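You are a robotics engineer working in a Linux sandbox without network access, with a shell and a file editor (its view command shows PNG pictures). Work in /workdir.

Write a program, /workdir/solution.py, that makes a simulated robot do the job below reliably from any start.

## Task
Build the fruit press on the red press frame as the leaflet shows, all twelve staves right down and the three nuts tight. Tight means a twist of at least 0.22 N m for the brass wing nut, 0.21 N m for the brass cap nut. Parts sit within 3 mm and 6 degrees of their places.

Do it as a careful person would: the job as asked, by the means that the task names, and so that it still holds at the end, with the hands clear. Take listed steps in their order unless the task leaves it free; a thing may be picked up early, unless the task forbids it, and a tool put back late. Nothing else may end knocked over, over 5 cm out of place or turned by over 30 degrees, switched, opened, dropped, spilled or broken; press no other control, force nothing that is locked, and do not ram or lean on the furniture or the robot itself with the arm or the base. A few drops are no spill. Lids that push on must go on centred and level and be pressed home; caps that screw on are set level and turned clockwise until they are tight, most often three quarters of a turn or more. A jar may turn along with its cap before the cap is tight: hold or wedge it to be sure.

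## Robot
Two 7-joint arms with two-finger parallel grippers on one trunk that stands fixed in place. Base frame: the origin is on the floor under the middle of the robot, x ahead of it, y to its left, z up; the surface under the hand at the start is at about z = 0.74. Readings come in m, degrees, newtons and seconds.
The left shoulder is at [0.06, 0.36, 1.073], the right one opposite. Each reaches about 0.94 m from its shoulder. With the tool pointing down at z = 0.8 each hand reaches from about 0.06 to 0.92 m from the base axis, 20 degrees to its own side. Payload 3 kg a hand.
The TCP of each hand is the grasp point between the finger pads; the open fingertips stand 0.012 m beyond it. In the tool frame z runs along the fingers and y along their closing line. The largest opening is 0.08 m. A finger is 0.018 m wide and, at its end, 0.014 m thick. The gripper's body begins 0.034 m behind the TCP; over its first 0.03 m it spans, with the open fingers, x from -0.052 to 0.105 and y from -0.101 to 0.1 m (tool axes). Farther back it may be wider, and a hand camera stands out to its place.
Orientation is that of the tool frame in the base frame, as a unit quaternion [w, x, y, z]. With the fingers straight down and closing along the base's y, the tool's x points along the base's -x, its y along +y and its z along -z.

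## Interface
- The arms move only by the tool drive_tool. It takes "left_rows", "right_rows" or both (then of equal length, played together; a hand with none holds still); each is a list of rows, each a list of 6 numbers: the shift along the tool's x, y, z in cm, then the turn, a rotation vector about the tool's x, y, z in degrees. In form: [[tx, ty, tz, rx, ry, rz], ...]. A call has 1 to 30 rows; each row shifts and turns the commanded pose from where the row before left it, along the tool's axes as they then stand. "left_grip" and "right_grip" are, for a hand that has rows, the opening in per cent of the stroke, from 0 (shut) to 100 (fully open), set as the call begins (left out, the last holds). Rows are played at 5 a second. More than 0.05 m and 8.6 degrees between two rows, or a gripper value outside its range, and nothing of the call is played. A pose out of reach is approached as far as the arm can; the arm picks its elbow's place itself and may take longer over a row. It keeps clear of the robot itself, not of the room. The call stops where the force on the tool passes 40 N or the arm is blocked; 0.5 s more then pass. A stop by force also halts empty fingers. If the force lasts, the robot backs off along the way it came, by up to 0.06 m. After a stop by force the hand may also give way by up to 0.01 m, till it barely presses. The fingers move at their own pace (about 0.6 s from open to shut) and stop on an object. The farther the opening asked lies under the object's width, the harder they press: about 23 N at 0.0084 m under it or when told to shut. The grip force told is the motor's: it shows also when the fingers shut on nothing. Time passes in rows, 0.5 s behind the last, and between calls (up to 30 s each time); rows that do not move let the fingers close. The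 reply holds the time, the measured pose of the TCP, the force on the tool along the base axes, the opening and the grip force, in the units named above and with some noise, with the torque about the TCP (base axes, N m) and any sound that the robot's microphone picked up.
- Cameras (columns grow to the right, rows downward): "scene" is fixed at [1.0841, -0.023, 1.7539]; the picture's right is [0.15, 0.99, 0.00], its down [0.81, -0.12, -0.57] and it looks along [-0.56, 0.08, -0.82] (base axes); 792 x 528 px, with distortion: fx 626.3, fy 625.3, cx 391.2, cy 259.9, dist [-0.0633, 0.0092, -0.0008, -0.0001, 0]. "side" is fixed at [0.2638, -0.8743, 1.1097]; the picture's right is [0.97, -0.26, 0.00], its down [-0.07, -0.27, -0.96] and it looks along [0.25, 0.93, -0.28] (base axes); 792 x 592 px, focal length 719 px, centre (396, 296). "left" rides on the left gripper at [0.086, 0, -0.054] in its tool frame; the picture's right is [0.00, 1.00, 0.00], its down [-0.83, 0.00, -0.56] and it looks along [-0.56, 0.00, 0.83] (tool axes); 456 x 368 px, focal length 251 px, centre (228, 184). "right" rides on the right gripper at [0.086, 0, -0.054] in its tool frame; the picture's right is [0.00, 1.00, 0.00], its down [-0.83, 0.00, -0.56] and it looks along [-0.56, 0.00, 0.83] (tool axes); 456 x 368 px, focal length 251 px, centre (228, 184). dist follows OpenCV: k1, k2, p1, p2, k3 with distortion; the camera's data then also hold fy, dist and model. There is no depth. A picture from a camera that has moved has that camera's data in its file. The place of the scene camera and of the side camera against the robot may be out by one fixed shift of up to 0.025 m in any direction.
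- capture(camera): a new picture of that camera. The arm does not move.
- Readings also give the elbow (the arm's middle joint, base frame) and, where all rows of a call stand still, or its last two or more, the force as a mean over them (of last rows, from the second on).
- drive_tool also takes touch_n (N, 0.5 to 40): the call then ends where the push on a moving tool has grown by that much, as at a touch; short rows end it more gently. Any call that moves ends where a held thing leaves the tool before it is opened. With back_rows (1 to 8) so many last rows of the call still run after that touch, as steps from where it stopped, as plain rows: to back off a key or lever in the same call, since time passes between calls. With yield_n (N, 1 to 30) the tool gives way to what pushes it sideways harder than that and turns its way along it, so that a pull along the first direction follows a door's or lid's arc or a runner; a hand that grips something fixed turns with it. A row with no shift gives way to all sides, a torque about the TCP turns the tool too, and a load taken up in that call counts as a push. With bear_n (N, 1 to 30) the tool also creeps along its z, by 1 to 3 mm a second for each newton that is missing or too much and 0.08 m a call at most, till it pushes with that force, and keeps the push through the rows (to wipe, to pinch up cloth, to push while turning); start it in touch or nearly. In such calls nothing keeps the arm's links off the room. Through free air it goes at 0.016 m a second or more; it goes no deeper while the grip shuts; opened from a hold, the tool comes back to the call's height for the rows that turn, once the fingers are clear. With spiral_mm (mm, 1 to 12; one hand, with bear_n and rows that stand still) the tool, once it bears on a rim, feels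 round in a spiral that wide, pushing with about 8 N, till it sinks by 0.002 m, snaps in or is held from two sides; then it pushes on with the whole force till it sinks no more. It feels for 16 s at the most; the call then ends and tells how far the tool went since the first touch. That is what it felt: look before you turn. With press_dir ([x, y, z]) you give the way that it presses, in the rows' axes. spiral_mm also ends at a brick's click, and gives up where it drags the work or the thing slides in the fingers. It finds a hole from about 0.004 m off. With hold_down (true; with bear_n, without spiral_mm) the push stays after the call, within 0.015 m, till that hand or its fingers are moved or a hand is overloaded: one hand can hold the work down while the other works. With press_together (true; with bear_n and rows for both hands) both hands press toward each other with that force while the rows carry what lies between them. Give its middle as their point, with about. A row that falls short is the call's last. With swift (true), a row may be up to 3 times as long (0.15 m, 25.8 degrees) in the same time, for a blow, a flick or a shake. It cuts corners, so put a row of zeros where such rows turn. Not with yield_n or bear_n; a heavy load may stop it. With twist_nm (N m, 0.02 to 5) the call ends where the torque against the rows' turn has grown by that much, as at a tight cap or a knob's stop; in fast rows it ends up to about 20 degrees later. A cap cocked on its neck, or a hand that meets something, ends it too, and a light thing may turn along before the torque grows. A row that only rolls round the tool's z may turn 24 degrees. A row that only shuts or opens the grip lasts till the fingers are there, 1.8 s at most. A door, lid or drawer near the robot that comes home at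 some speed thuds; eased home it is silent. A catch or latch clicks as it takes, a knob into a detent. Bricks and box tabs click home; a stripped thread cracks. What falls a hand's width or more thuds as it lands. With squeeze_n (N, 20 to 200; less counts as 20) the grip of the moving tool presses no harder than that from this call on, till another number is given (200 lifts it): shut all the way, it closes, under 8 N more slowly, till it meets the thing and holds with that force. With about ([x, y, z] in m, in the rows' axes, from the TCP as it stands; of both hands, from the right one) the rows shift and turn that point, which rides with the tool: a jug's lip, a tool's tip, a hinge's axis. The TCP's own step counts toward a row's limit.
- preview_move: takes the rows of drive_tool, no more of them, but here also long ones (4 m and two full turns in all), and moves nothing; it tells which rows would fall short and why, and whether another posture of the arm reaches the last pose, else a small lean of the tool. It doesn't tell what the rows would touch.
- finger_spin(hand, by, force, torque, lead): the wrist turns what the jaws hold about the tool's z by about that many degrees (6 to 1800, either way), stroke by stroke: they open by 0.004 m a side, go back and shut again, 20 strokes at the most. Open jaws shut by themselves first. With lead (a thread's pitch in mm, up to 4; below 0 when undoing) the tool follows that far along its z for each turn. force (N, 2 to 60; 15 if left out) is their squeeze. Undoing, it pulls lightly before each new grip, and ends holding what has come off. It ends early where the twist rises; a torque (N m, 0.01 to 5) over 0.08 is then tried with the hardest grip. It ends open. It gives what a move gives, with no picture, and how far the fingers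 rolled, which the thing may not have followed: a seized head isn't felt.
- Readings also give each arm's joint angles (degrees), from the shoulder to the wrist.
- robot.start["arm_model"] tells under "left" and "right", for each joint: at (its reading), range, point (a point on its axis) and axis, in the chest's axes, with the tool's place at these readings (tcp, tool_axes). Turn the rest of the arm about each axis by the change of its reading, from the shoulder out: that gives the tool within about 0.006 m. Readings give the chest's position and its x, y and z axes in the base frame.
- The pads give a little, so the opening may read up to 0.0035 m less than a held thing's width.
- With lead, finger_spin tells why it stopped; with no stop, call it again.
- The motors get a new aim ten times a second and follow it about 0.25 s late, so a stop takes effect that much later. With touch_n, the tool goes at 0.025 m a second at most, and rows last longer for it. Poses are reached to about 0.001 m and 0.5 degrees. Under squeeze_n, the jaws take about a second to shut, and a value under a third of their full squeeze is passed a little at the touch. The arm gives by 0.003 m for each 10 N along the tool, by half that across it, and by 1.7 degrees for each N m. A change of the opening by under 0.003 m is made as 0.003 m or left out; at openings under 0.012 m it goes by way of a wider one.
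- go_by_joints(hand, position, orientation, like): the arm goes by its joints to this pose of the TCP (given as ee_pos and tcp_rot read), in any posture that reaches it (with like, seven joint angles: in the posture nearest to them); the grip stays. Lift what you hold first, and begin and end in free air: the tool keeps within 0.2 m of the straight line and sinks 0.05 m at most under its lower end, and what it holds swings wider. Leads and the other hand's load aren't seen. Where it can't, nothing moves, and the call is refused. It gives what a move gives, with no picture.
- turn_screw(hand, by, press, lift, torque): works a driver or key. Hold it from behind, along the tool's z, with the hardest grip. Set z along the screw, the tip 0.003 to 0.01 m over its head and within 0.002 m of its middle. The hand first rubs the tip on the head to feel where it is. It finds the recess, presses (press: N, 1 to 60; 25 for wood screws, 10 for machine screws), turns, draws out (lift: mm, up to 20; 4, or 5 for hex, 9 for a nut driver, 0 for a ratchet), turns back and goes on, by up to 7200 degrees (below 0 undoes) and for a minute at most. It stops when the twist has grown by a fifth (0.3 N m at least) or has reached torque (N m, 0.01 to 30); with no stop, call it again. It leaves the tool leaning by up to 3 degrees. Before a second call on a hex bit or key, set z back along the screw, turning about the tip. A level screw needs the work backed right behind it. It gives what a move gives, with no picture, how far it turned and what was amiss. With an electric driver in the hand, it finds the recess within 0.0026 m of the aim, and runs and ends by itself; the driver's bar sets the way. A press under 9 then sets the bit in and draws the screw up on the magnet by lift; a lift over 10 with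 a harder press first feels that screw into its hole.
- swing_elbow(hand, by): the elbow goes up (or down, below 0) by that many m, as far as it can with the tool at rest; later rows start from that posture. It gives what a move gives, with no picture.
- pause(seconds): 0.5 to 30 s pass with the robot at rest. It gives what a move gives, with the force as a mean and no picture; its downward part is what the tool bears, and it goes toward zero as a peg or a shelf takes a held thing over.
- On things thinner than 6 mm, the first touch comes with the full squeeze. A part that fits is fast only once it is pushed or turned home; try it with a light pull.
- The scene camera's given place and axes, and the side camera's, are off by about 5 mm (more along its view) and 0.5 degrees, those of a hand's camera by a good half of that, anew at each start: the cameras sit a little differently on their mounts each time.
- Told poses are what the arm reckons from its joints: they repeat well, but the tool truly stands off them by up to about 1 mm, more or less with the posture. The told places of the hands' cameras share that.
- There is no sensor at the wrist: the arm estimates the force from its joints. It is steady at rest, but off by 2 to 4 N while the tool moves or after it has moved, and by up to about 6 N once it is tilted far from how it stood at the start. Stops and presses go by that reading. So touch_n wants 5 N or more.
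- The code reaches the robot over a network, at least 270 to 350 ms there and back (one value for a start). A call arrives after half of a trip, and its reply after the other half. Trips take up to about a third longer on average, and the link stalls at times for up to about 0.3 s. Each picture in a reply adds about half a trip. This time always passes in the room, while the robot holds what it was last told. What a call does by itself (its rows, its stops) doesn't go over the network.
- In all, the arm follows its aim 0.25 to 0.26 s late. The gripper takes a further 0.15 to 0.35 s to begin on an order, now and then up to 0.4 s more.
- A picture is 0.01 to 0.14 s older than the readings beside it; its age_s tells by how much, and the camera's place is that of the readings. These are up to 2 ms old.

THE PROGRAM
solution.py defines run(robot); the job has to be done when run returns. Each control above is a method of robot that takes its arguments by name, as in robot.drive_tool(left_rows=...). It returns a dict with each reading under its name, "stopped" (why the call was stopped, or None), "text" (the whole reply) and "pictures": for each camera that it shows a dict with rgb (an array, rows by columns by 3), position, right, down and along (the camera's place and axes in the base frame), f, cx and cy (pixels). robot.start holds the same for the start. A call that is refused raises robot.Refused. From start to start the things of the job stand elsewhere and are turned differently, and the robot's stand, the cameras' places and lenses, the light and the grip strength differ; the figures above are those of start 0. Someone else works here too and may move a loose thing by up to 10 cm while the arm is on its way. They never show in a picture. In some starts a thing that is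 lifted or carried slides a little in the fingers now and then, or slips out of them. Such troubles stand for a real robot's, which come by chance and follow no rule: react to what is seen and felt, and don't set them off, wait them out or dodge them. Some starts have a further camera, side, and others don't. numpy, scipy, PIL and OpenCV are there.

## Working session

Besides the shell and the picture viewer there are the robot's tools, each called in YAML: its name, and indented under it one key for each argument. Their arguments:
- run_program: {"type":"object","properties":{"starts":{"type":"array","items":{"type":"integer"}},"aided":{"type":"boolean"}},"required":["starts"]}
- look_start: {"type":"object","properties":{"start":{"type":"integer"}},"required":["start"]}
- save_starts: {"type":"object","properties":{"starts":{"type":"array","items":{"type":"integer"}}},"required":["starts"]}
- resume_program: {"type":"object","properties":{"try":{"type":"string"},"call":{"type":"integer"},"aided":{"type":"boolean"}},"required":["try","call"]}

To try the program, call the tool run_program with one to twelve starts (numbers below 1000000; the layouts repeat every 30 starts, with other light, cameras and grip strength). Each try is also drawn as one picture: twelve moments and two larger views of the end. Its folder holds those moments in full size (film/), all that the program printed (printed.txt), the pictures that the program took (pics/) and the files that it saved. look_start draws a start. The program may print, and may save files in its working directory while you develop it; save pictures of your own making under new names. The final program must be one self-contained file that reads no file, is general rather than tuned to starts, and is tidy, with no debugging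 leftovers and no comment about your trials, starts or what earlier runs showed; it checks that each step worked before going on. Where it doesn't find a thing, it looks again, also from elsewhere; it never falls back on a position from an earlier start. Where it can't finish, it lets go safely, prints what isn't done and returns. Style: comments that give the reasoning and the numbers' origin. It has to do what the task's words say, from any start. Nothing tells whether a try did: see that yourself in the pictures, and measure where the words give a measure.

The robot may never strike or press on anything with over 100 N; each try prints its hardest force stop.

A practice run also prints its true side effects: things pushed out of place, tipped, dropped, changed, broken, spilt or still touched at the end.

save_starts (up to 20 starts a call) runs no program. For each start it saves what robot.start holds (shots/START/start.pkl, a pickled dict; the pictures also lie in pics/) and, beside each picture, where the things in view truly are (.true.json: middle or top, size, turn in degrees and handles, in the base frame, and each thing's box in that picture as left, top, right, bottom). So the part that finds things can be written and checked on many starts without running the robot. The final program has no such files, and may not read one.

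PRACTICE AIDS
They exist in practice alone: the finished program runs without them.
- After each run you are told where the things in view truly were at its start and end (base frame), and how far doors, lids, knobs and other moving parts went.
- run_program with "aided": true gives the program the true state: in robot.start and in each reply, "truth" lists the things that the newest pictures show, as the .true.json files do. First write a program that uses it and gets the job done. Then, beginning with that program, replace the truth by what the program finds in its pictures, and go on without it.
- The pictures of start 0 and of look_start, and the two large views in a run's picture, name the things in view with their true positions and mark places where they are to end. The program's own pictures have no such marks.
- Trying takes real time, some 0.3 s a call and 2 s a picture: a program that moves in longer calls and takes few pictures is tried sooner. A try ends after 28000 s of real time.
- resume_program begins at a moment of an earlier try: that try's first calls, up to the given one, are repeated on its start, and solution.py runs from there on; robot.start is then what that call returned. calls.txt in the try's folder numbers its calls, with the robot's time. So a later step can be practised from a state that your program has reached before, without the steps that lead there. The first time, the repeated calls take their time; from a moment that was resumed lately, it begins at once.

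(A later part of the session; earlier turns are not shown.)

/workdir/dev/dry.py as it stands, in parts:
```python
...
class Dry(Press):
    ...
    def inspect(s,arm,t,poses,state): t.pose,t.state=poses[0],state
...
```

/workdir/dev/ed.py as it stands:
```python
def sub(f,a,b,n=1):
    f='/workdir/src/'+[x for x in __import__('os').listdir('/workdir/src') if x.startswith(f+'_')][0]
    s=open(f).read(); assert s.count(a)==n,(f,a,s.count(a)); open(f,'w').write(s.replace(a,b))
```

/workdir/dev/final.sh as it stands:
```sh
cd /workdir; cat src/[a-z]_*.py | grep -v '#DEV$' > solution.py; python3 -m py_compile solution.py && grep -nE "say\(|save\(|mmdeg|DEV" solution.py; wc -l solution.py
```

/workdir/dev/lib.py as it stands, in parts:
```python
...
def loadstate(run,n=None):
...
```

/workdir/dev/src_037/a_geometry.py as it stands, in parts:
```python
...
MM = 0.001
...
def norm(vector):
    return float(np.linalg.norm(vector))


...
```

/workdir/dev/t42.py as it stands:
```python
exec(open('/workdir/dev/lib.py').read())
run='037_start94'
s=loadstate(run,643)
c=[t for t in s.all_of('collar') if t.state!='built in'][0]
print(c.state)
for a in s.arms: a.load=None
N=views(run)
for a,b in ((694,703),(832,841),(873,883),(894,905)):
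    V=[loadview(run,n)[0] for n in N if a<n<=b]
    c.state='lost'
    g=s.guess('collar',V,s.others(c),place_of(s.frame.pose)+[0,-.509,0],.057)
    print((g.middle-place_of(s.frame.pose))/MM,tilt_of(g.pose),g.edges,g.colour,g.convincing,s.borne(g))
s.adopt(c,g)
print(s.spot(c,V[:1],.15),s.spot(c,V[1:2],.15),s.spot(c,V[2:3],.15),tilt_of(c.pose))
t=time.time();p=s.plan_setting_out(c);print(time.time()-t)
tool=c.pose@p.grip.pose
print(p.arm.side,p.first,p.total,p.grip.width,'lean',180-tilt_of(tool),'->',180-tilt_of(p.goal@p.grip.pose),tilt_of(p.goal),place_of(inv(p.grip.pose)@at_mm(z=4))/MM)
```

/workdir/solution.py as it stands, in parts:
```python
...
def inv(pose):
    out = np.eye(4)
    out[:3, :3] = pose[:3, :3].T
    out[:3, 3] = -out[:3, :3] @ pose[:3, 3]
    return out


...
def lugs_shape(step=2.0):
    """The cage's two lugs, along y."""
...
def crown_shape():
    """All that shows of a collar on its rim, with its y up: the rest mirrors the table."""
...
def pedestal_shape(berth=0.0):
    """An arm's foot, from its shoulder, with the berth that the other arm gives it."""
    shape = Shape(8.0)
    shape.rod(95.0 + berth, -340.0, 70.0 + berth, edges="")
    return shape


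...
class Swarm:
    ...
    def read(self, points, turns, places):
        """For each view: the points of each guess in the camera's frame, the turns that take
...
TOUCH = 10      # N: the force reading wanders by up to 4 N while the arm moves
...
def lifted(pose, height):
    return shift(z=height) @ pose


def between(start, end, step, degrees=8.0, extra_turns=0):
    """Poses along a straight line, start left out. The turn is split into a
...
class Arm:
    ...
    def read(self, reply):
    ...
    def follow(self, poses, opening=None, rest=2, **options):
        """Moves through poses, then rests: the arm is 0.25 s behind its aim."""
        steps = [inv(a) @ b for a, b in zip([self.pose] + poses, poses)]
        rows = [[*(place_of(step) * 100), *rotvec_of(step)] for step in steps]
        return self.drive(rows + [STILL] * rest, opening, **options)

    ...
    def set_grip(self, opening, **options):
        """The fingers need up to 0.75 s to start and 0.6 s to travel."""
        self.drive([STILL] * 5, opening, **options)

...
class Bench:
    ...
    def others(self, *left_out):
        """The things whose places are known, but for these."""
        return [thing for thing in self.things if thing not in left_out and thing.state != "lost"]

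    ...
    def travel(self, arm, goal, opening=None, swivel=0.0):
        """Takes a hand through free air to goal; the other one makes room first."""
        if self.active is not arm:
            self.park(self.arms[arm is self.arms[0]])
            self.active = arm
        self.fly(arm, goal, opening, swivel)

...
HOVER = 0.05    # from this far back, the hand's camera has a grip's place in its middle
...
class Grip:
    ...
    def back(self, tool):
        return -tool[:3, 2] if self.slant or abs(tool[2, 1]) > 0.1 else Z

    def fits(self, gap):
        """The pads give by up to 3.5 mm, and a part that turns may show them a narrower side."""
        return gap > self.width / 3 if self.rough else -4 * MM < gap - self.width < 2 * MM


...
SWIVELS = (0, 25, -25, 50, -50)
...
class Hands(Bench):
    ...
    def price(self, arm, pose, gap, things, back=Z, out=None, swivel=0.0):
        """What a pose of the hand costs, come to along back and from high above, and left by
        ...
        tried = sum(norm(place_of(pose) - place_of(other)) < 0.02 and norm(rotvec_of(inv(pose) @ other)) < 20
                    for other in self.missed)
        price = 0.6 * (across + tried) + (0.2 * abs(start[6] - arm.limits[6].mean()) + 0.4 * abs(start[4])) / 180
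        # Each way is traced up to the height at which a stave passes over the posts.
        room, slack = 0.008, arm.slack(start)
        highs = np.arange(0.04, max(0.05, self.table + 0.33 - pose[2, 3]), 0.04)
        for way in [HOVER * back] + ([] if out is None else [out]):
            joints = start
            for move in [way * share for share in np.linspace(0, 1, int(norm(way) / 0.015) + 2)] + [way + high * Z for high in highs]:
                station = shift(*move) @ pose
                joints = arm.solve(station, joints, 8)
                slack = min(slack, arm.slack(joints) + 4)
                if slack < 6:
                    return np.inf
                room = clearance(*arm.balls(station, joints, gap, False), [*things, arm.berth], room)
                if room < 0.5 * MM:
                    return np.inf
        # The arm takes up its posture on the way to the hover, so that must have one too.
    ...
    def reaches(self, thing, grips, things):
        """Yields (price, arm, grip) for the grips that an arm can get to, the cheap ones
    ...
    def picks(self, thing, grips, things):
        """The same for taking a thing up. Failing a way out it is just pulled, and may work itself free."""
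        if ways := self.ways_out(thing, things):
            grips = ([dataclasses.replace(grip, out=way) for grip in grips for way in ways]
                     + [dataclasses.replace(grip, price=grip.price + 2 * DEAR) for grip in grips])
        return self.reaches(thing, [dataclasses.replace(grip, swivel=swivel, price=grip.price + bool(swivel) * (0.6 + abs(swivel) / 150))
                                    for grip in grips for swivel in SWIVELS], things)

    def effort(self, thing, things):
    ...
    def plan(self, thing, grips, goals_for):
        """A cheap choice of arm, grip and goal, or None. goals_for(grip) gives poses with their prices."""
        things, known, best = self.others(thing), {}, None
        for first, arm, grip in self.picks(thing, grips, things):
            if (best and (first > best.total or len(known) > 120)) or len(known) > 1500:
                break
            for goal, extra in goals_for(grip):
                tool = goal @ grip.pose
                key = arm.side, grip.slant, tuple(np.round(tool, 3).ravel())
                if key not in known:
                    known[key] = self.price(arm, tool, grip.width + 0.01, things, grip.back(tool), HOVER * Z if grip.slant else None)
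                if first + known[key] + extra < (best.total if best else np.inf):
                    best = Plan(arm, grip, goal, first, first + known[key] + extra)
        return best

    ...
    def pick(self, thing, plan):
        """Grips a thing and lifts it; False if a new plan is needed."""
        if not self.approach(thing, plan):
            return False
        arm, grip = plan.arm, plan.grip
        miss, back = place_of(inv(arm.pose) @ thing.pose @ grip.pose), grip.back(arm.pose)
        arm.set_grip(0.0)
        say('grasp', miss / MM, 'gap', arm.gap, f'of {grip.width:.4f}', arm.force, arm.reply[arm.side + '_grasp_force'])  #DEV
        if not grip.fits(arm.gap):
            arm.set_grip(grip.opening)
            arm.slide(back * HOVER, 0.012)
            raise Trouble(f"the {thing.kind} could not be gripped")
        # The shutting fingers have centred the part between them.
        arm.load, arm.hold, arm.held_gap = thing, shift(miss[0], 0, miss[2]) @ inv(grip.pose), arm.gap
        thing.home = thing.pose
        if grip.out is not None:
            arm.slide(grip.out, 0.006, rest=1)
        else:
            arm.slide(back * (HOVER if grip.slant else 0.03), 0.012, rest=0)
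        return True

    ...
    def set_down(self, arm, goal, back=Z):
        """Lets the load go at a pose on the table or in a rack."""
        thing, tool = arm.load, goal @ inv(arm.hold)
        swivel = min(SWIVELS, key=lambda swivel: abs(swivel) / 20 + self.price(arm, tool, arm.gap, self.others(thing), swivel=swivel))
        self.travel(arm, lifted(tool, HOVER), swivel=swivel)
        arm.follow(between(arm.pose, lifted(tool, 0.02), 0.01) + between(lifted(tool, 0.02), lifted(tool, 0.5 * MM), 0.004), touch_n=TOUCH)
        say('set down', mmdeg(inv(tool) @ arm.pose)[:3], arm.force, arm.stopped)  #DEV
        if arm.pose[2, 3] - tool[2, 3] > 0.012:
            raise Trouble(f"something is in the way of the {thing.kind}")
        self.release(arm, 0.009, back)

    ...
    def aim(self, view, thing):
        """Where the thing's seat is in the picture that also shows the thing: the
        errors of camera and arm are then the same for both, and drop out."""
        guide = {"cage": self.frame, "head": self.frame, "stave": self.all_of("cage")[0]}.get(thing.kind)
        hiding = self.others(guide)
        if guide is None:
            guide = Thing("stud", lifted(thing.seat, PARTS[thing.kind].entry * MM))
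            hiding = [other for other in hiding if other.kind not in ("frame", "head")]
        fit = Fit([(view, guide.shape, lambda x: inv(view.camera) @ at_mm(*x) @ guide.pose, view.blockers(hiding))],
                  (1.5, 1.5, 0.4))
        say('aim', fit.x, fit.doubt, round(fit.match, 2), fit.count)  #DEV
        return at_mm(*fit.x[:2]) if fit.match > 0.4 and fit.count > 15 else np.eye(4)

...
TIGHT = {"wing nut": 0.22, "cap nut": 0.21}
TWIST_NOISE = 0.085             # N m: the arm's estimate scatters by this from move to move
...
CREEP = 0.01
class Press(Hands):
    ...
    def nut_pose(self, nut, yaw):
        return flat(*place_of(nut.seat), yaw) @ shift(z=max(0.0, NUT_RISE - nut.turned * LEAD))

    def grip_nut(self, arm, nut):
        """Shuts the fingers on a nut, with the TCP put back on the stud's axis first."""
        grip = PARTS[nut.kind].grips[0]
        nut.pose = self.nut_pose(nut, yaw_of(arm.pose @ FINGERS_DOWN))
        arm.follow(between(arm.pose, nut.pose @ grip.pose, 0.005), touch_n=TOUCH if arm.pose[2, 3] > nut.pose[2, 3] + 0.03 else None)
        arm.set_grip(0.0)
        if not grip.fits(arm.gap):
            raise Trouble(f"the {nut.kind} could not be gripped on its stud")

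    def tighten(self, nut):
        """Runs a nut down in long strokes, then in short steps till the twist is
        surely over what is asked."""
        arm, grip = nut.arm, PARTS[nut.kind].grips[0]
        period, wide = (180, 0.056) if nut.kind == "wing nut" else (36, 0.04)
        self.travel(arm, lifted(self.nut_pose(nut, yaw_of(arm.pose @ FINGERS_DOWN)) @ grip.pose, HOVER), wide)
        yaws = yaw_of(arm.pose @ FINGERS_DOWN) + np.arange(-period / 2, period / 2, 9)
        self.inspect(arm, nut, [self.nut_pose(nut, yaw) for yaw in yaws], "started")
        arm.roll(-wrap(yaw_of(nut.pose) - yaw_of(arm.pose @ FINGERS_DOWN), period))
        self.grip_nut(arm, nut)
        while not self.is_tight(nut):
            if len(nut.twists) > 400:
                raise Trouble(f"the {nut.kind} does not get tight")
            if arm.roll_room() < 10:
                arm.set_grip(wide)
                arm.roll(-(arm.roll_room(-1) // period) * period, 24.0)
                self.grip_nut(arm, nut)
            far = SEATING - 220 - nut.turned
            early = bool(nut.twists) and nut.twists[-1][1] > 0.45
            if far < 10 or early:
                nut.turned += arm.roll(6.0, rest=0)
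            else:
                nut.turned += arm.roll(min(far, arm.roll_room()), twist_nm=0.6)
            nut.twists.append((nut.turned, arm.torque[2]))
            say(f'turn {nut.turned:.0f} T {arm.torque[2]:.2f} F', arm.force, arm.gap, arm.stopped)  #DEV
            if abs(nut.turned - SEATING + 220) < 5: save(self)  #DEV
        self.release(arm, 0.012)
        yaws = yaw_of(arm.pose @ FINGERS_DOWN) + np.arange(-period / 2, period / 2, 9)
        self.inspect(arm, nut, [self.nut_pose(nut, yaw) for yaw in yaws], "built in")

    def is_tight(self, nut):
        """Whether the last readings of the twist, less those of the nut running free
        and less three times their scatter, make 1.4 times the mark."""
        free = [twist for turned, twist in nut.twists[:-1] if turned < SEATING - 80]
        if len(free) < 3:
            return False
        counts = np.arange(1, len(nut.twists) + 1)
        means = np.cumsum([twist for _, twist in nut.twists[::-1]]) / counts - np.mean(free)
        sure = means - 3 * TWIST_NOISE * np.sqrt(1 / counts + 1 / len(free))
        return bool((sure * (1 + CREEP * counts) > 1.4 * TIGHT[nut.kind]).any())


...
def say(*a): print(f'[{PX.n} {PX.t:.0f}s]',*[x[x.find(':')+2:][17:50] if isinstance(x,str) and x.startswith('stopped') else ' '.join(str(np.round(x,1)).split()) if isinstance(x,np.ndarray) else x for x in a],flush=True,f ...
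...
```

```bash
cd /workdir && sed -n 1,268p src/b_models.py; grep -h "^\[.*grasp" runs/03[2347]_start*/say.txt | awk '{f=$NF; if (f<15) print}' | head
```

```text
# --------------------------------------------------------------------------
# The parts. Sizes (mm) are measured on the parts themselves; each part's
# frame has its origin in the middle of its foot and z up, as it is built in.
# --------------------------------------------------------------------------

POST_Y, POST_SHOULDER, POST_TOP = 125.0, 184.0, 217.0
TRAY_FLOOR, PIN_X, PIN_TOP = 45.0, 86.0, 59.0
RACK_Y, RACK_X, RACK_PITCH, RACK_FLOOR, RACK_TOP = 215.0, -25.0, 46.0, 4.0, 23.7
CAGE_TOP, SLOT_RADIUS = 88.0, 66.0
STAVE_LENGTH = 120.0
BAR_FOOT, BAR_TOP, SQUARE_FOOT, SQUARE_TOP, SPINDLE_TOP = 42.0, 57.5, 122.0, 131.0, 143.5
COLLAR_TOP, HANDLE_TOP, CAP_TOP = 8.0, 12.0, 24.0
HUB_RADIUS, WING_TIP_X, WING_TIP_Z = 8.5, 20.8, 15.1
FINGERTIP = 12.3    # beyond the TCP


def frame_shape():
    shape = Shape(5.0, "red")
    shape.solid(polygon(103.0, 24), 36.0, TRAY_FLOOR)
    shape.circle(104.0, 55.8)
    shape.circle(100.6, 55.8)
    shape.circle(100.6, TRAY_FLOOR)
    for k in range(24):
        shape.box((100.8, 103.0), both(13.4), (36.0, 55.8), turn(Z * 15 * k), "")
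    shape.box((-135.5, -100.0), both(18.7), (39.0, 53.5), edges="")     # spout
    shape.box(both(25.0), both(146.5), (0.0, 8.5), edges="top")
    shape.box((-72.0, 112.0), both(20.0), (0.0, 8.5), edges="")
    shape.colour = Shape.MOTLEY     # the polished steel mirrors what is round it
    for side in (-1, 1):
        post, pin = at_mm(y=side * POST_Y), at_mm(x=side * PIN_X)
        shape.rod(7.85, 8.5, POST_SHOULDER - 2, post, "top side")
        shape.rod(3.6, POST_SHOULDER - 2, POST_TOP - 0.5, post, "")
        shape.circle(3.0, POST_TOP, post)
        shape.rod(4.0, TRAY_FLOOR, PIN_TOP - 2.6, pin, "side")
        shape.circle(2.0, PIN_TOP, pin)
    return shape


def rack_shape():
    shape = Shape(6.0, "wood")
    shape.box(both(132.0), both(25.0), (0.0, RACK_TOP), edges="top side")
    return shape


def stave_shape():
    """x is across its thickness. Both ends are chamfered by 1.8 mm. Only they show
    how it has slid along its length, so their edges get the more points."""
    shape = Shape(6.0, "wood")
    shape.box(both(5.0), both(13.0), (3.0, STAVE_LENGTH - 3.0), edges="side")
    shape.step = 1.2
    for z in (3.0, STAVE_LENGTH - 3.0):
        shape.loop(rectangle(both(5.0), both(13.0)), z)
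    shape.box(both(3.2), both(11.2), (0.0, STAVE_LENGTH), edges="top foot")
    return shape


def lugs_shape(step=2.0):
    """The cage's two lugs, along y."""
    shape = Shape(step, "black")
    for angle in (90, -90):
        shape.box((74.0, 96.9), both(10.8), (0.0, 4.0), turn(Z * angle), "top foot")
        for z in (0.0, 4.0):
            shape.circle(4.5, z, turn(Z * angle) @ at_mm(x=PIN_X))
    return shape


def cage_shape():
    """Two twelve-sided double hoops on six straps."""
    shape = lugs_shape(5.0)
    spread = np.tan(np.radians(15))

    def wall(inner, outer):
        return [(inner, -inner * spread), (outer, -outer * spread),
                (outer, outer * spread), (inner, inner * spread)]

    for k, (low, high) in itertools.product(range(12), ((0.0, 14.2), (70.1, CAGE_TOP))):
        side = turn(Z * (15 + 30 * k))
        shape.solid(wall(72.0, 73.5), low, high, side)
        shape.solid(wall(58.5, 60.0), low, high, side)
        shape.solid([(62.0, -2.4), (74.5, -5.4), (74.5, 5.4), (62.0, 2.4)], low, high - 2,
                    turn(Z * 30 * k))
        for radius, z in itertools.product((58.5, 73.5), (low, high)):
            half = radius * spread - 2.0
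            shape.line((radius, -half, z), (radius, half, z), side)
    for k in range(6):
        shape.box((74.7, 77.3), both(3.9), (0.0, 84.0), turn(Z * 60 * k), "side")
    return shape


def head_shape():
    """The bar (along x) with its spindle and pressing plate."""
    shape = Shape(4.0, "red")
    shape.box(both(140.0), both(14.0), (BAR_FOOT, BAR_TOP))
    for side in (-1, 1):
        shape.circle(4.5, BAR_TOP, at_mm(x=side * POST_Y))
    shape.rod(13.0, BAR_TOP, 65.3, edges="top side")
    shape.rod(12.0, 12.6, BAR_FOOT, edges="")
    shape.colour = "wood"
    shape.rod(55.0, 0.0, 12.6, edges="top foot")
    shape.colour = "white"
    shape.rod(7.0, 65.3, SQUARE_FOOT, edges="side")
    shape.step = 2.0
    shape.box(both(5.0), both(5.0), (SQUARE_FOOT, SQUARE_TOP), edges="top side")
    shape.rod(3.6, SQUARE_TOP, SPINDLE_TOP - 0.5, edges="")
    shape.circle(3.0, SPINDLE_TOP)
    return shape


def collar_shape():
    shape = Shape(1.5, "white")
    shape.rod(12.0, 0.0, COLLAR_TOP)
    shape.circle(4.0, COLLAR_TOP)
    return shape


def crown_shape():
    """All that shows of a collar on its rim, with its y up: the rest mirrors the table."""
    shape, arc = Shape(1.5, "white"), polygon(12.0, 24)[2:11]
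    shape.solid(arc, 0.0, COLLAR_TOP)
    for (a, b), z in itertools.product(zip(arc, arc[1:]), (0.0, COLLAR_TOP)):
        shape.line([*a, z], [*b, z])
    return shape


def wing_nut_shape():
    """The wings stand out along x."""
    shape = Shape(1.5, "brass")
    shape.rod(HUB_RADIUS, 0.0, 13.1)
    shape.circle(4.1, 13.1)
    shape.circle(4.1, 0.0)
    wing = np.array([(8.0, 3.5), (15.2, 6.4), (WING_TIP_X, WING_TIP_Z), (18.8, 23.6),
                     (13.0, 22.7), (8.0, 14.7)])
    for angle in (0, 180):
        shape.prism(wing, -2.0, 2.0, turn(Z * angle) @ turn(X * 90), "top foot")
    return shape


def handle_shape():
    shape = Shape(2.5, "black")
    shape.box(both(14.0), both(14.0), (0.0, HANDLE_TOP), edges="top side")
    shape.loop(rectangle(both(5.5), both(5.5)), HANDLE_TOP)
    for k in range(4):
        arm = turn(Z * 90 * k)
        shape.rod(6.2, 14.0, 56.0, arm @ at_mm(z=6.0) @ turn(Y * 90), "side")
        shape.box((56.0, 60.0), both(3.0), (3.0, 9.0), arm, "")
    return shape


def cap_nut_shape():
    """A ten-sided knob, with corners on x, over a round foot."""
    shape = Shape(1.5, "brass")
    shape.prism(polygon(13.9, 10), 15.5, CAP_TOP - 0.3, edges="top")
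    shape.rod(11.0, 0.0, 11.0, edges="side foot")
    shape.circle(4.1, 0.0)
    shape.rod(12.0, 11.0, 15.5, edges="")
    return shape


def stud_shape():
    """The end of any of the three threaded studs, from its tip."""
    shape = Shape(1.0, "white")
    shape.circle(3.0, 0.0)
    shape.rod(3.6, -16.0, -1.5, edges="side")
    return shape


def leaflet_shape():
    """The board: its foot edge lies along y, and it leans back toward x."""
    shape = Shape(8.0, "white red wood black")
    shape.box((0.0, 3.0), both(210.0), (0.0, 305.0), turn(Y * 30), "")
    corners = [(0, -210, 0), (0, 210, 0), (0, 210, 305), (0, -210, 305)]
    for a, b in zip(corners, corners[1:] + corners[:1]):
        shape.line(a, b, turn(Y * 30))
    shape.box((0.0, 160.0), both(210.0), (0.0, 3.0), edges="")
    return shape


def surround_shape():
    """Whatever shows beyond the table's top, from the frame's foot, and 20 mm of that top."""
    shape = Shape(8.0)
    for x, y in (((-2000, -240), both(2000)), ((430, 2000), both(2000)), (both(500), (700, 2000)), (both(500), (-2000, -700))):
        shape.box(x, y, (-1.0, 0.0), edges="")
    return shape


def pedestal_shape(berth=0.0):
    """An arm's foot, from its shoulder, with the berth that the other arm gives it."""
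    shape = Shape(8.0)
    shape.rod(95.0 + berth, -340.0, 70.0 + berth, edges="")
    return shape


def pad_shape(gap):
    """The edges of the black pads that a hand's camera sees, in the tool's
    frame. Their places are known, so they tell where that camera sits."""
    shape = Shape(1.0)
    for side in (-1, 1):
        at = at_mm(y=side * gap / MM / 2)
        shape.line((8.7, side * 2, -5.45), (8.7, side * 8, -5.45), at)
        shape.line((-8.7, side * 2, -5.55), (-8.7, side * 7, -5.55), at)
        shape.line((8.7, side * 9.47, -4.5), (8.7, side * 9.47, 7.5), at)
        shape.line((8.8, side * 14.4, -4.5), (8.8, side * 14.3, 7.5), at)
        shape.line((7.5, side * 1.5, 10.55), (7.5, side * 8, 10.55), at)
    return shape


@functools.lru_cache(maxsize=32)
def finger_shape(gap):
    """What both fingers hide, in the tool's frame, with a little to spare."""
    shape = Shape(1.0)
    for angle in (0, 180):
        at = turn(Z * angle) @ at_mm(y=gap / MM / 2)
        shape.box(both(9.5), (-1.6, 15.2), (-6.2, FINGERTIP), at, "")
        shank = [(8.0, -5.0), (8.0, -45.0), (28.0, -45.0), (28.0, -30.0), (15.5, -5.0)]
        shape.solid(shank, -11.5, 11.5, at @ turn(Z * 90) @ turn(X * 90))
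    return shape


def box_skin(x, y, z, step=8.0):
    """Points (m) over the faces of a box (mm)."""
    axes = [np.linspace(low, high, int(np.ceil((high - low) / step)) + 1) for low, high in (x, y, z)]
    grid = np.stack(np.meshgrid(*axes, indexing="ij"), axis=-1)
    outer = np.ones(grid.shape[:3], bool)
    outer[1:-1, 1:-1, 1:-1] = False
    return grid[outer] * MM


@functools.cache
def hand_skin(side):
    """The hand behind the fingers: its slim body, the lump opposite the camera,
    the camera on its stalk, and the round last link, whose button block stands
    out aslant toward the arm's own side (1 left, -1 right)."""
    link = [np.column_stack([polygon(45 * MM, 30), np.full(30, z * MM)]) for z in range(-160, -99, 10)]
    block = apply(turn(Z * (180 - 45 * side)), box_skin((40, 89), both(25), (-152, -106)))
    return np.vstack([
        box_skin(both(20), both(101), (-44, -34)), box_skin(both(24), both(102), (-80, -46)),
        box_skin(both(28), both(102), (-130, -84), 10), box_skin((-52, -24), both(20), (-96, -45)),
        box_skin((68, 106), both(18), (-74, -35)), box_skin((30, 68), both(8), (-100, -66)), block, *link])


@functools.lru_cache(maxsize=32)
def finger_skin(gap):
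    half = gap / MM / 2
    one = np.vstack([box_skin(both(9), (half, half + 14.4), (-6, FINGERTIP), 5),
                     box_skin(both(10.5), (half + 8, half + 20), (-18, -6), 6),
                     box_skin(both(10.5), (half + 8, half + 27), (-34, -18), 8)])
    return np.vstack([one, one * (1, -1, 1)])


@functools.cache
def shape_skin(shape):
    """Points over a part, to keep it clear of the others while it is carried."""
    points = np.vstack([shape.corners(), shape.points])
    _, first = np.unique(np.round(points / (6 * MM)), axis=0, return_index=True)
    return points[first]


SHAPES = {"frame": frame_shape(), "rack": rack_shape(), "leaflet": leaflet_shape(),
          "cage": cage_shape(), "stave": stave_shape(), "head": head_shape(),
          "collar": collar_shape(), "wing nut": wing_nut_shape(), "handle": handle_shape(),
          "cap nut": cap_nut_shape(), "stud": stud_shape(), "surround": surround_shape(),
          "lugs": lugs_shape(), "crown": crown_shape(), "pedestal": pedestal_shape(), "berth": pedestal_shape(25.0)}


class Thing:
    """Something on the table. Its state is "fixed", or for a part "loose" (or "lost",
[468 1101s] grasp [-0.2 0.6 0.1] gap 0.008 of 0.0131 [-1.8 -1.3 1.8] 1.3
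```

```bash
cd /workdir && cat > /tmp/e5.py <<'EOF'
exec(open('/workdir/dev/ed.py').read())
sub('g', '''        if not grip.fits(arm.gap):
            arm.set_grip(grip.opening)
''', '''        if arm.stopped or not grip.fits(arm.gap):      # a stop by force halts even empty fingers
            arm.set_grip(grip.opening)
''')
sub('g', '''            for move in [way * share for share in np.linspace(0, 1, int(norm(way) / 0.015) + 2)] + [way + high * Z for high in highs]:
''', '''            for move in [*np.linspace(0 * way, way, int(norm(way) / 0.015) + 2), *(way + high * Z for high in highs)]:
''')
sub('g', '''        return self.reaches(thing, [dataclasses.replace(grip, swivel=swivel, price=grip.price + bool(swivel) * (0.6 + abs(swivel) / 150))
                                    for grip in grips for swivel in SWIVELS], things)
''', '''        grips = [dataclasses.replace(grip, swivel=swivel, price=grip.price + bool(swivel) * (0.6 + abs(swivel) / 150))
                 for grip in grips for swivel in SWIVELS]
        return self.reaches(thing, grips, things)
''')
sub('g', '''                    known[key] = self.price(arm, tool, grip.width + 0.01, things, grip.back(tool), HOVER * Z if grip.slant else None)
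''', '''                    out = HOVER * Z if grip.slant else None
                    known[key] = self.price(arm, tool, grip.width + 0.01, things, grip.back(tool), out)
''')
sub('g', '''        swivel = min(SWIVELS, key=lambda swivel: abs(swivel) / 20 + self.price(arm, tool, arm.gap, self.others(thing), swivel=swivel))
        self.travel(arm, lifted(tool, HOVER), swivel=swivel)
        arm.follow(between(arm.pose, lifted(tool, 0.02), 0.01) + between(lifted(tool, 0.02), lifted(tool, 0.5 * MM), 0.004), touch_n=TOUCH)
''', '''        things, near = self.others(thing), lifted(tool, 0.02)
        swivel = min(SWIVELS, key=lambda roll: abs(roll) / 20 + self.price(arm, tool, arm.gap, things, swivel=roll))
        self.travel(arm, lifted(tool, HOVER), swivel=swivel)
        arm.follow(between(arm.pose, near, 0.01) + between(near, lifted(tool, 0.5 * MM), 0.004), touch_n=TOUCH)
''')
sub('h', '''        arm.follow(between(arm.pose, nut.pose @ grip.pose, 0.005), touch_n=TOUCH if arm.pose[2, 3] > nut.pose[2, 3] + 0.03 else None)
''', '''        from_above = arm.pose[2, 3] > nut.pose[2, 3] + 0.03
        arm.follow(between(arm.pose, nut.pose @ grip.pose, 0.005), touch_n=TOUCH if from_above else None)
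''')
sub('b', '''          "lugs": lugs_shape(), "crown": crown_shape(), "pedestal": pedestal_shape(), "berth": pedestal_shape(25.0)}
''', '''          "lugs": lugs_shape(), "crown": crown_shape(),
          "pedestal": pedestal_shape(), "berth": pedestal_shape(25.0)}
''')
s=open('/workdir/src/a_geometry.py').read()
doc='''"""Builds the fruit press in the leaflet's order: cage, twelve staves, press head,
two collars, two wing nuts, cross handle and cap nut.

All is found with the hand cameras, by fitting the parts' models to their pictures.
Each part is looked at before it is gripped, again in the fingers over its seat, and
once more after it is let go. A part that has slipped or been moved is searched for,
set upright if need be, and taken anew. The nuts are turned till the twist is there.
"""

'''
if not s.startswith('"""'): open('/workdir/src/a_geometry.py','w').write(doc+s)
EOF
python3 /tmp/e5.py; awk 'length>126 && !/#DEV$/ {print FILENAME": "FNR": "length}' src/*.py; sh dev/final.sh; python3 -m pyflakes solution.py 2>&1 | head; for n in 4 13; do OMP_NUM_THREADS=1 timeout 280 python3 dev/dry.py $n 2>&1 | tail -2 & done; wait; grep -n -i -E "trial|start [0-9]|earlier|run[s ]" solution.py | head -20; grep -n -E "open\(|pickle|truth" solution.py
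```

```text
src/b_models.py: 183: 127
src/c_vision.py: 452: 129
src/c_vision.py: 501: 129
2539 solution.py
python3.13: No module named pyflakes
4 cpu 44 sim 775 picks 25 collar|0.94/1.10|20|R collar|0.77/0.86|10|R wing|1.22/1.40|0|R
13 cpu 120 sim 771 picks 25 collar|0.68/0.79|10|R wing|1.64/2.01|10|R wing|1.54/1.97|10|R handle|1.28/1.33|15 cap|1.10/1.11|0
102:    """Whether the line from each point to the eye runs through one of the convex
2490:        """Runs a nut down in long strokes, then in short steps till the twist is
```

```bash
cd /workdir && cat > dev/names.py <<'EOF'
import ast,builtins,symtable
src=open('/workdir/solution.py').read()
ns={};exec(compile(src,'s','exec'),ns)
def walk(t):
    for s in t.get_symbols():
        if s.is_global() and s.is_referenced() and s.get_name() not in ns and not hasattr(builtins,s.get_name()): print('undefined',s.get_name(),t.get_name())
        if t.get_type()=='function' and s.is_local() and s.is_assigned() and not s.is_referenced() and s.get_name()!='_' and not any(s.get_name() in [x.get_name() for x in c.get_symbols()] for c in t.get_children()): print('unused local',s.get_name(),t.get_name())
    for c in t.get_children(): walk(c)
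walk(symtable.symtable(src,'s','exec'))
tree=ast.parse(src);used={n.id for n in ast.walk(tree) if isinstance(n,ast.Name) and isinstance(n.ctx,ast.Load)}|{n.attr for n in ast.walk(tree) if isinstance(n,ast.Attribute) and isinstance(n.ctx,ast.Load)}
for n in ast.walk(tree):
    if isinstance(n,(ast.FunctionDef,ast.ClassDef)) and n.name not in used and not n.name.startswith('__'): print('unused def',n.name)
    if isinstance(n,ast.Attribute) and isinstance(n.ctx,ast.Store) and n.attr not in used: print('unused attr',n.attr)
for k in ns:
    if k not in used and not k.startswith('__'): print('unused global',k)
EOF
python3 dev/names.py
```

```text
undefined radius top
undefined z top
undefined k top
undefined grip top
undefined lean top
undefined line top
undefined width top
undefined point top
undefined far top
undefined yaw top
unused local colour render
unused local back measure
unused local share spot_by_colour
unused local offsets by_its_lugs
unused local hiding by_its_lugs
unused local middle recognise
unused local rest find
unused local points look_closely
unused local seen calibrate
unused local arm search
unused local view search
unused local matrix pinches
unused local pose rough_grips
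unused local price rough_grips
unused local ways picks
unused local room ways_to_room
unused local ways plan_dragging
unused local step build
unused local way give_seats
unused local thing give_seats
unused def run
unused attr force
unused global run
```

```bash
cd /workdir && grep -n -E "\.doubt|\.force\b|\.count\b|\.radius\b" solution.py | head -20; grep -n "self.doubt" src/*.py
```

```text
778:        self.doubt, self.match, self.count = np.asarray(spreads, float), 0.0, 0
792:        self.doubt = np.sqrt(np.diag(np.linalg.inv(normal)))
794:        self.count = len(miss)
922:    thing.pose, thing.edges = pose_of(fit.x), fit.match * fit.count / (fit.count + 10)
1187:        self.force = np.array(reply[self.side + "_force"])
1468:        distance, others, points = 0.2 + 2 * thing.radius, self.others(thing), thing.skin
1633:            seen = max(self.guess(thing.kind, close, others, rough.middle, 0.04 + thing.radius),
1649:        for thing in sorted(self.things, key=lambda thing: -thing.radius):
2005:        radius, spots = thing.radius, []
2279:        return at_mm(*fit.x[:2]) if fit.match > 0.4 and fit.count > 15 else np.eye(4)
src/c_vision.py:192:        self.doubt, self.match, self.count = np.asarray(spreads, float), 0.0, 0
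src/c_vision.py:206:        self.doubt = np.sqrt(np.diag(np.linalg.inv(normal)))
```

```bash
cd /workdir && cat > /tmp/e6.py <<'EOF'
exec(open('/workdir/dev/ed.py').read())
sub('c', '''        self.doubt, self.match, self.count = np.asarray(spreads, float), 0.0, 0
''', '''        self.match, self.count = 0.0, 0
''')
sub('c', '''        self.doubt = np.sqrt(np.diag(np.linalg.inv(normal)))
''', '')
sub('g', "say('aim', fit.x, fit.doubt, round", "say('aim', fit.x, round")
sub('d', '''        self.force = np.array(reply[self.side + "_force"])
''', '''        self.force = np.array(reply[self.side + "_force"])  #DEV
''')
EOF
python3 /tmp/e6.py; sh dev/final.sh; grep -n -E "\.doubt|\.force\b" solution.py; OMP_NUM_THREADS=1 python3 dev/t42.py | tail -3; cp -r src dev/src_039; cp solution.py dev/solution_039.py; tail -22 solution.py
```

```text
2537 solution.py
True True True 89.98489650522176
2.9181723594665527
right 1.4413449417493798 1.5435876065907004 0.02397942120073865 lean 20.009978840583216 -> 48.0 157.91794330397764 [-10.029  -0.      7.53 ]
        """Whether the last readings of the twist, less those of the nut running free
        and less three times their scatter, make 1.4 times the mark."""
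        free = [twist for turned, twist in nut.twists[:-1] if turned < SEATING - 80]
        if len(free) < 3:
            return False
        counts = np.arange(1, len(nut.twists) + 1)
        means = np.cumsum([twist for _, twist in nut.twists[::-1]]) / counts - np.mean(free)
        sure = means - 3 * TWIST_NOISE * np.sqrt(1 / counts + 1 / len(free))
        return bool((sure * (1 + CREEP * counts) > 1.4 * TIGHT[nut.kind]).any())


def run(robot):
    press = Press(robot)
    press.build()
    for arm in press.arms:
        with contextlib.suppress(Trouble):
            press.park(arm)
    left = [thing.kind for thing in press.things if thing.state not in ("fixed", "built in")]
    if left or len(press.all_of("cap nut", "built in")) < 1:
        print("Not done:", ", ".join(left) or "the whole press")
    else:
        print("The press is built.")
```

```bash
cd /workdir && ls runs/037_start98 | grep -v -E "^(view|state)" ; sed -n '1,3p;780,783p' runs/037_start98/calls.txt | cut -c1-400; df -h /workdir | tail -1
```

```text
calls.txt
film
film.png
log.txt
pics
printed.txt
say.txt
solution.py
1 3.5 s drive_tool
2 5.4 s go_by_joints
3 8.0 s drive_tool
780 1753.7 s drive_tool
781 1754.7 s drive_tool
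782 1755.7 s drive_tool
783 1756.7 s drive_tool
/dev/vda        252G   13G   69G  16% /
```

```bash
cd /workdir && cat > /tmp/e7.py <<'EOF'
exec(open('/workdir/dev/ed.py').read())
sub('h', '''        while not self.is_tight(nut):
''', '''        while (twist := self.final_twist(nut)) is None:
''')
sub('h', '''        self.inspect(arm, nut, [self.nut_pose(nut, yaw) for yaw in yaws], "built in")
''', '''        self.inspect(arm, nut, [self.nut_pose(nut, yaw) for yaw in yaws], "built in")
        print(f"The {nut.kind} took {twist:.2f} N m and turned {nut.turned:.0f} degrees.")
''')
sub('h', '''    def is_tight(self, nut):
        """Whether the last readings of the twist, less those of the nut running free
        and less three times their scatter, make 1.4 times the mark."""
''', '''    def final_twist(self, nut):
        """The mean of the last readings of the twist, less those of the nut running free. It is
        None until that, less three times its scatter and with the creep, makes 1.4 times the mark."""
''')
sub('h', '''        if len(free) < 3:
            return False
''', '''        if len(free) < 3:
            return None
''')
sub('h', '''        sure = means - 3 * TWIST_NOISE * np.sqrt(1 / counts + 1 / len(free))
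        return bool((sure * (1 + CREEP * counts) > 1.4 * TIGHT[nut.kind]).any())
''', '''        sure = (means - 3 * TWIST_NOISE * np.sqrt(1 / counts + 1 / len(free))) * (1 + CREEP * counts)
        return means[sure.argmax()] if sure.max() > 1.4 * TIGHT[nut.kind] else None
''')
EOF
python3 /tmp/e7.py; grep -n "is_tight" src/*.py dev/dry.py dev/harness.py; sh dev/final.sh; OMP_NUM_THREADS=1 timeout 280 python3 dev/dry.py 4 2>&1 | tail -5
cat > /tmp/t.py <<'EOF'
exec(open('/workdir/dev/lib.py').read())
for r in ('037_start34','037_start40','037_start93','037_start95'):
    s=loadstate(r)
    for n in s.things:
        if n.kind in TIGHT:
            a=s.final_twist(n); tw=n.twists; n.twists=tw[:-1]; print(r,n.kind,a and round(a,2),round(n.turned),s.final_twist(n))
EOF
python3 /tmp/t.py; rm -r dev/src_039; cp -r src dev/src_039; cp solution.py dev/solution_039.py
```

```text
2538 solution.py
4 cpu 43 sim 775 picks 25 collar|0.94/1.10|20|R collar|0.77/0.86|10|R wing|1.22/1.40|0|R
037_start34 cap nut 0.2 2782 None
037_start34 wing nut 0.71 2248 None
037_start34 wing nut 0.55 2236 None
037_start40 cap nut 0.51 2171 None
037_start40 wing nut 0.51 2219 None
037_start40 wing nut 0.54 2218 None
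037_start93 cap nut 0.23 2602 None
037_start93 wing nut 0.52 2224 None
037_start93 wing nut 0.64 2218 None
037_start95 cap nut 0.21 2674 None
037_start95 wing nut 0.47 2242 None
037_start95 wing nut 0.63 2243 None
```

```bash
cd /workdir; ls runs | sed 's/_start.*//' | uniq -c | tr '\n' ' '; ls runs | grep -E "^02[0-5]"
```

```text
      1 003       1 004       1 005       1 006       1 007       6 008       2 009       1 010       1 011       1 012       1 013       1 014       1 015       1 016       1 017       1 018       1 019       6 020       1 021       1 022       1 023       1 024       8 025      10 026       1 027       1 028      12 029       1 030       1 031      12 032      12 033      12 034       1 035       1 036      12 037       1 038 020_start0
020_start100
020_start101
020_start102
020_start103
020_start2
021_start100
022_start100
023_start100
024_start100
025_start31
025_start32
025_start38
025_start39
025_start43
025_start45
025_start52
025_start57
```

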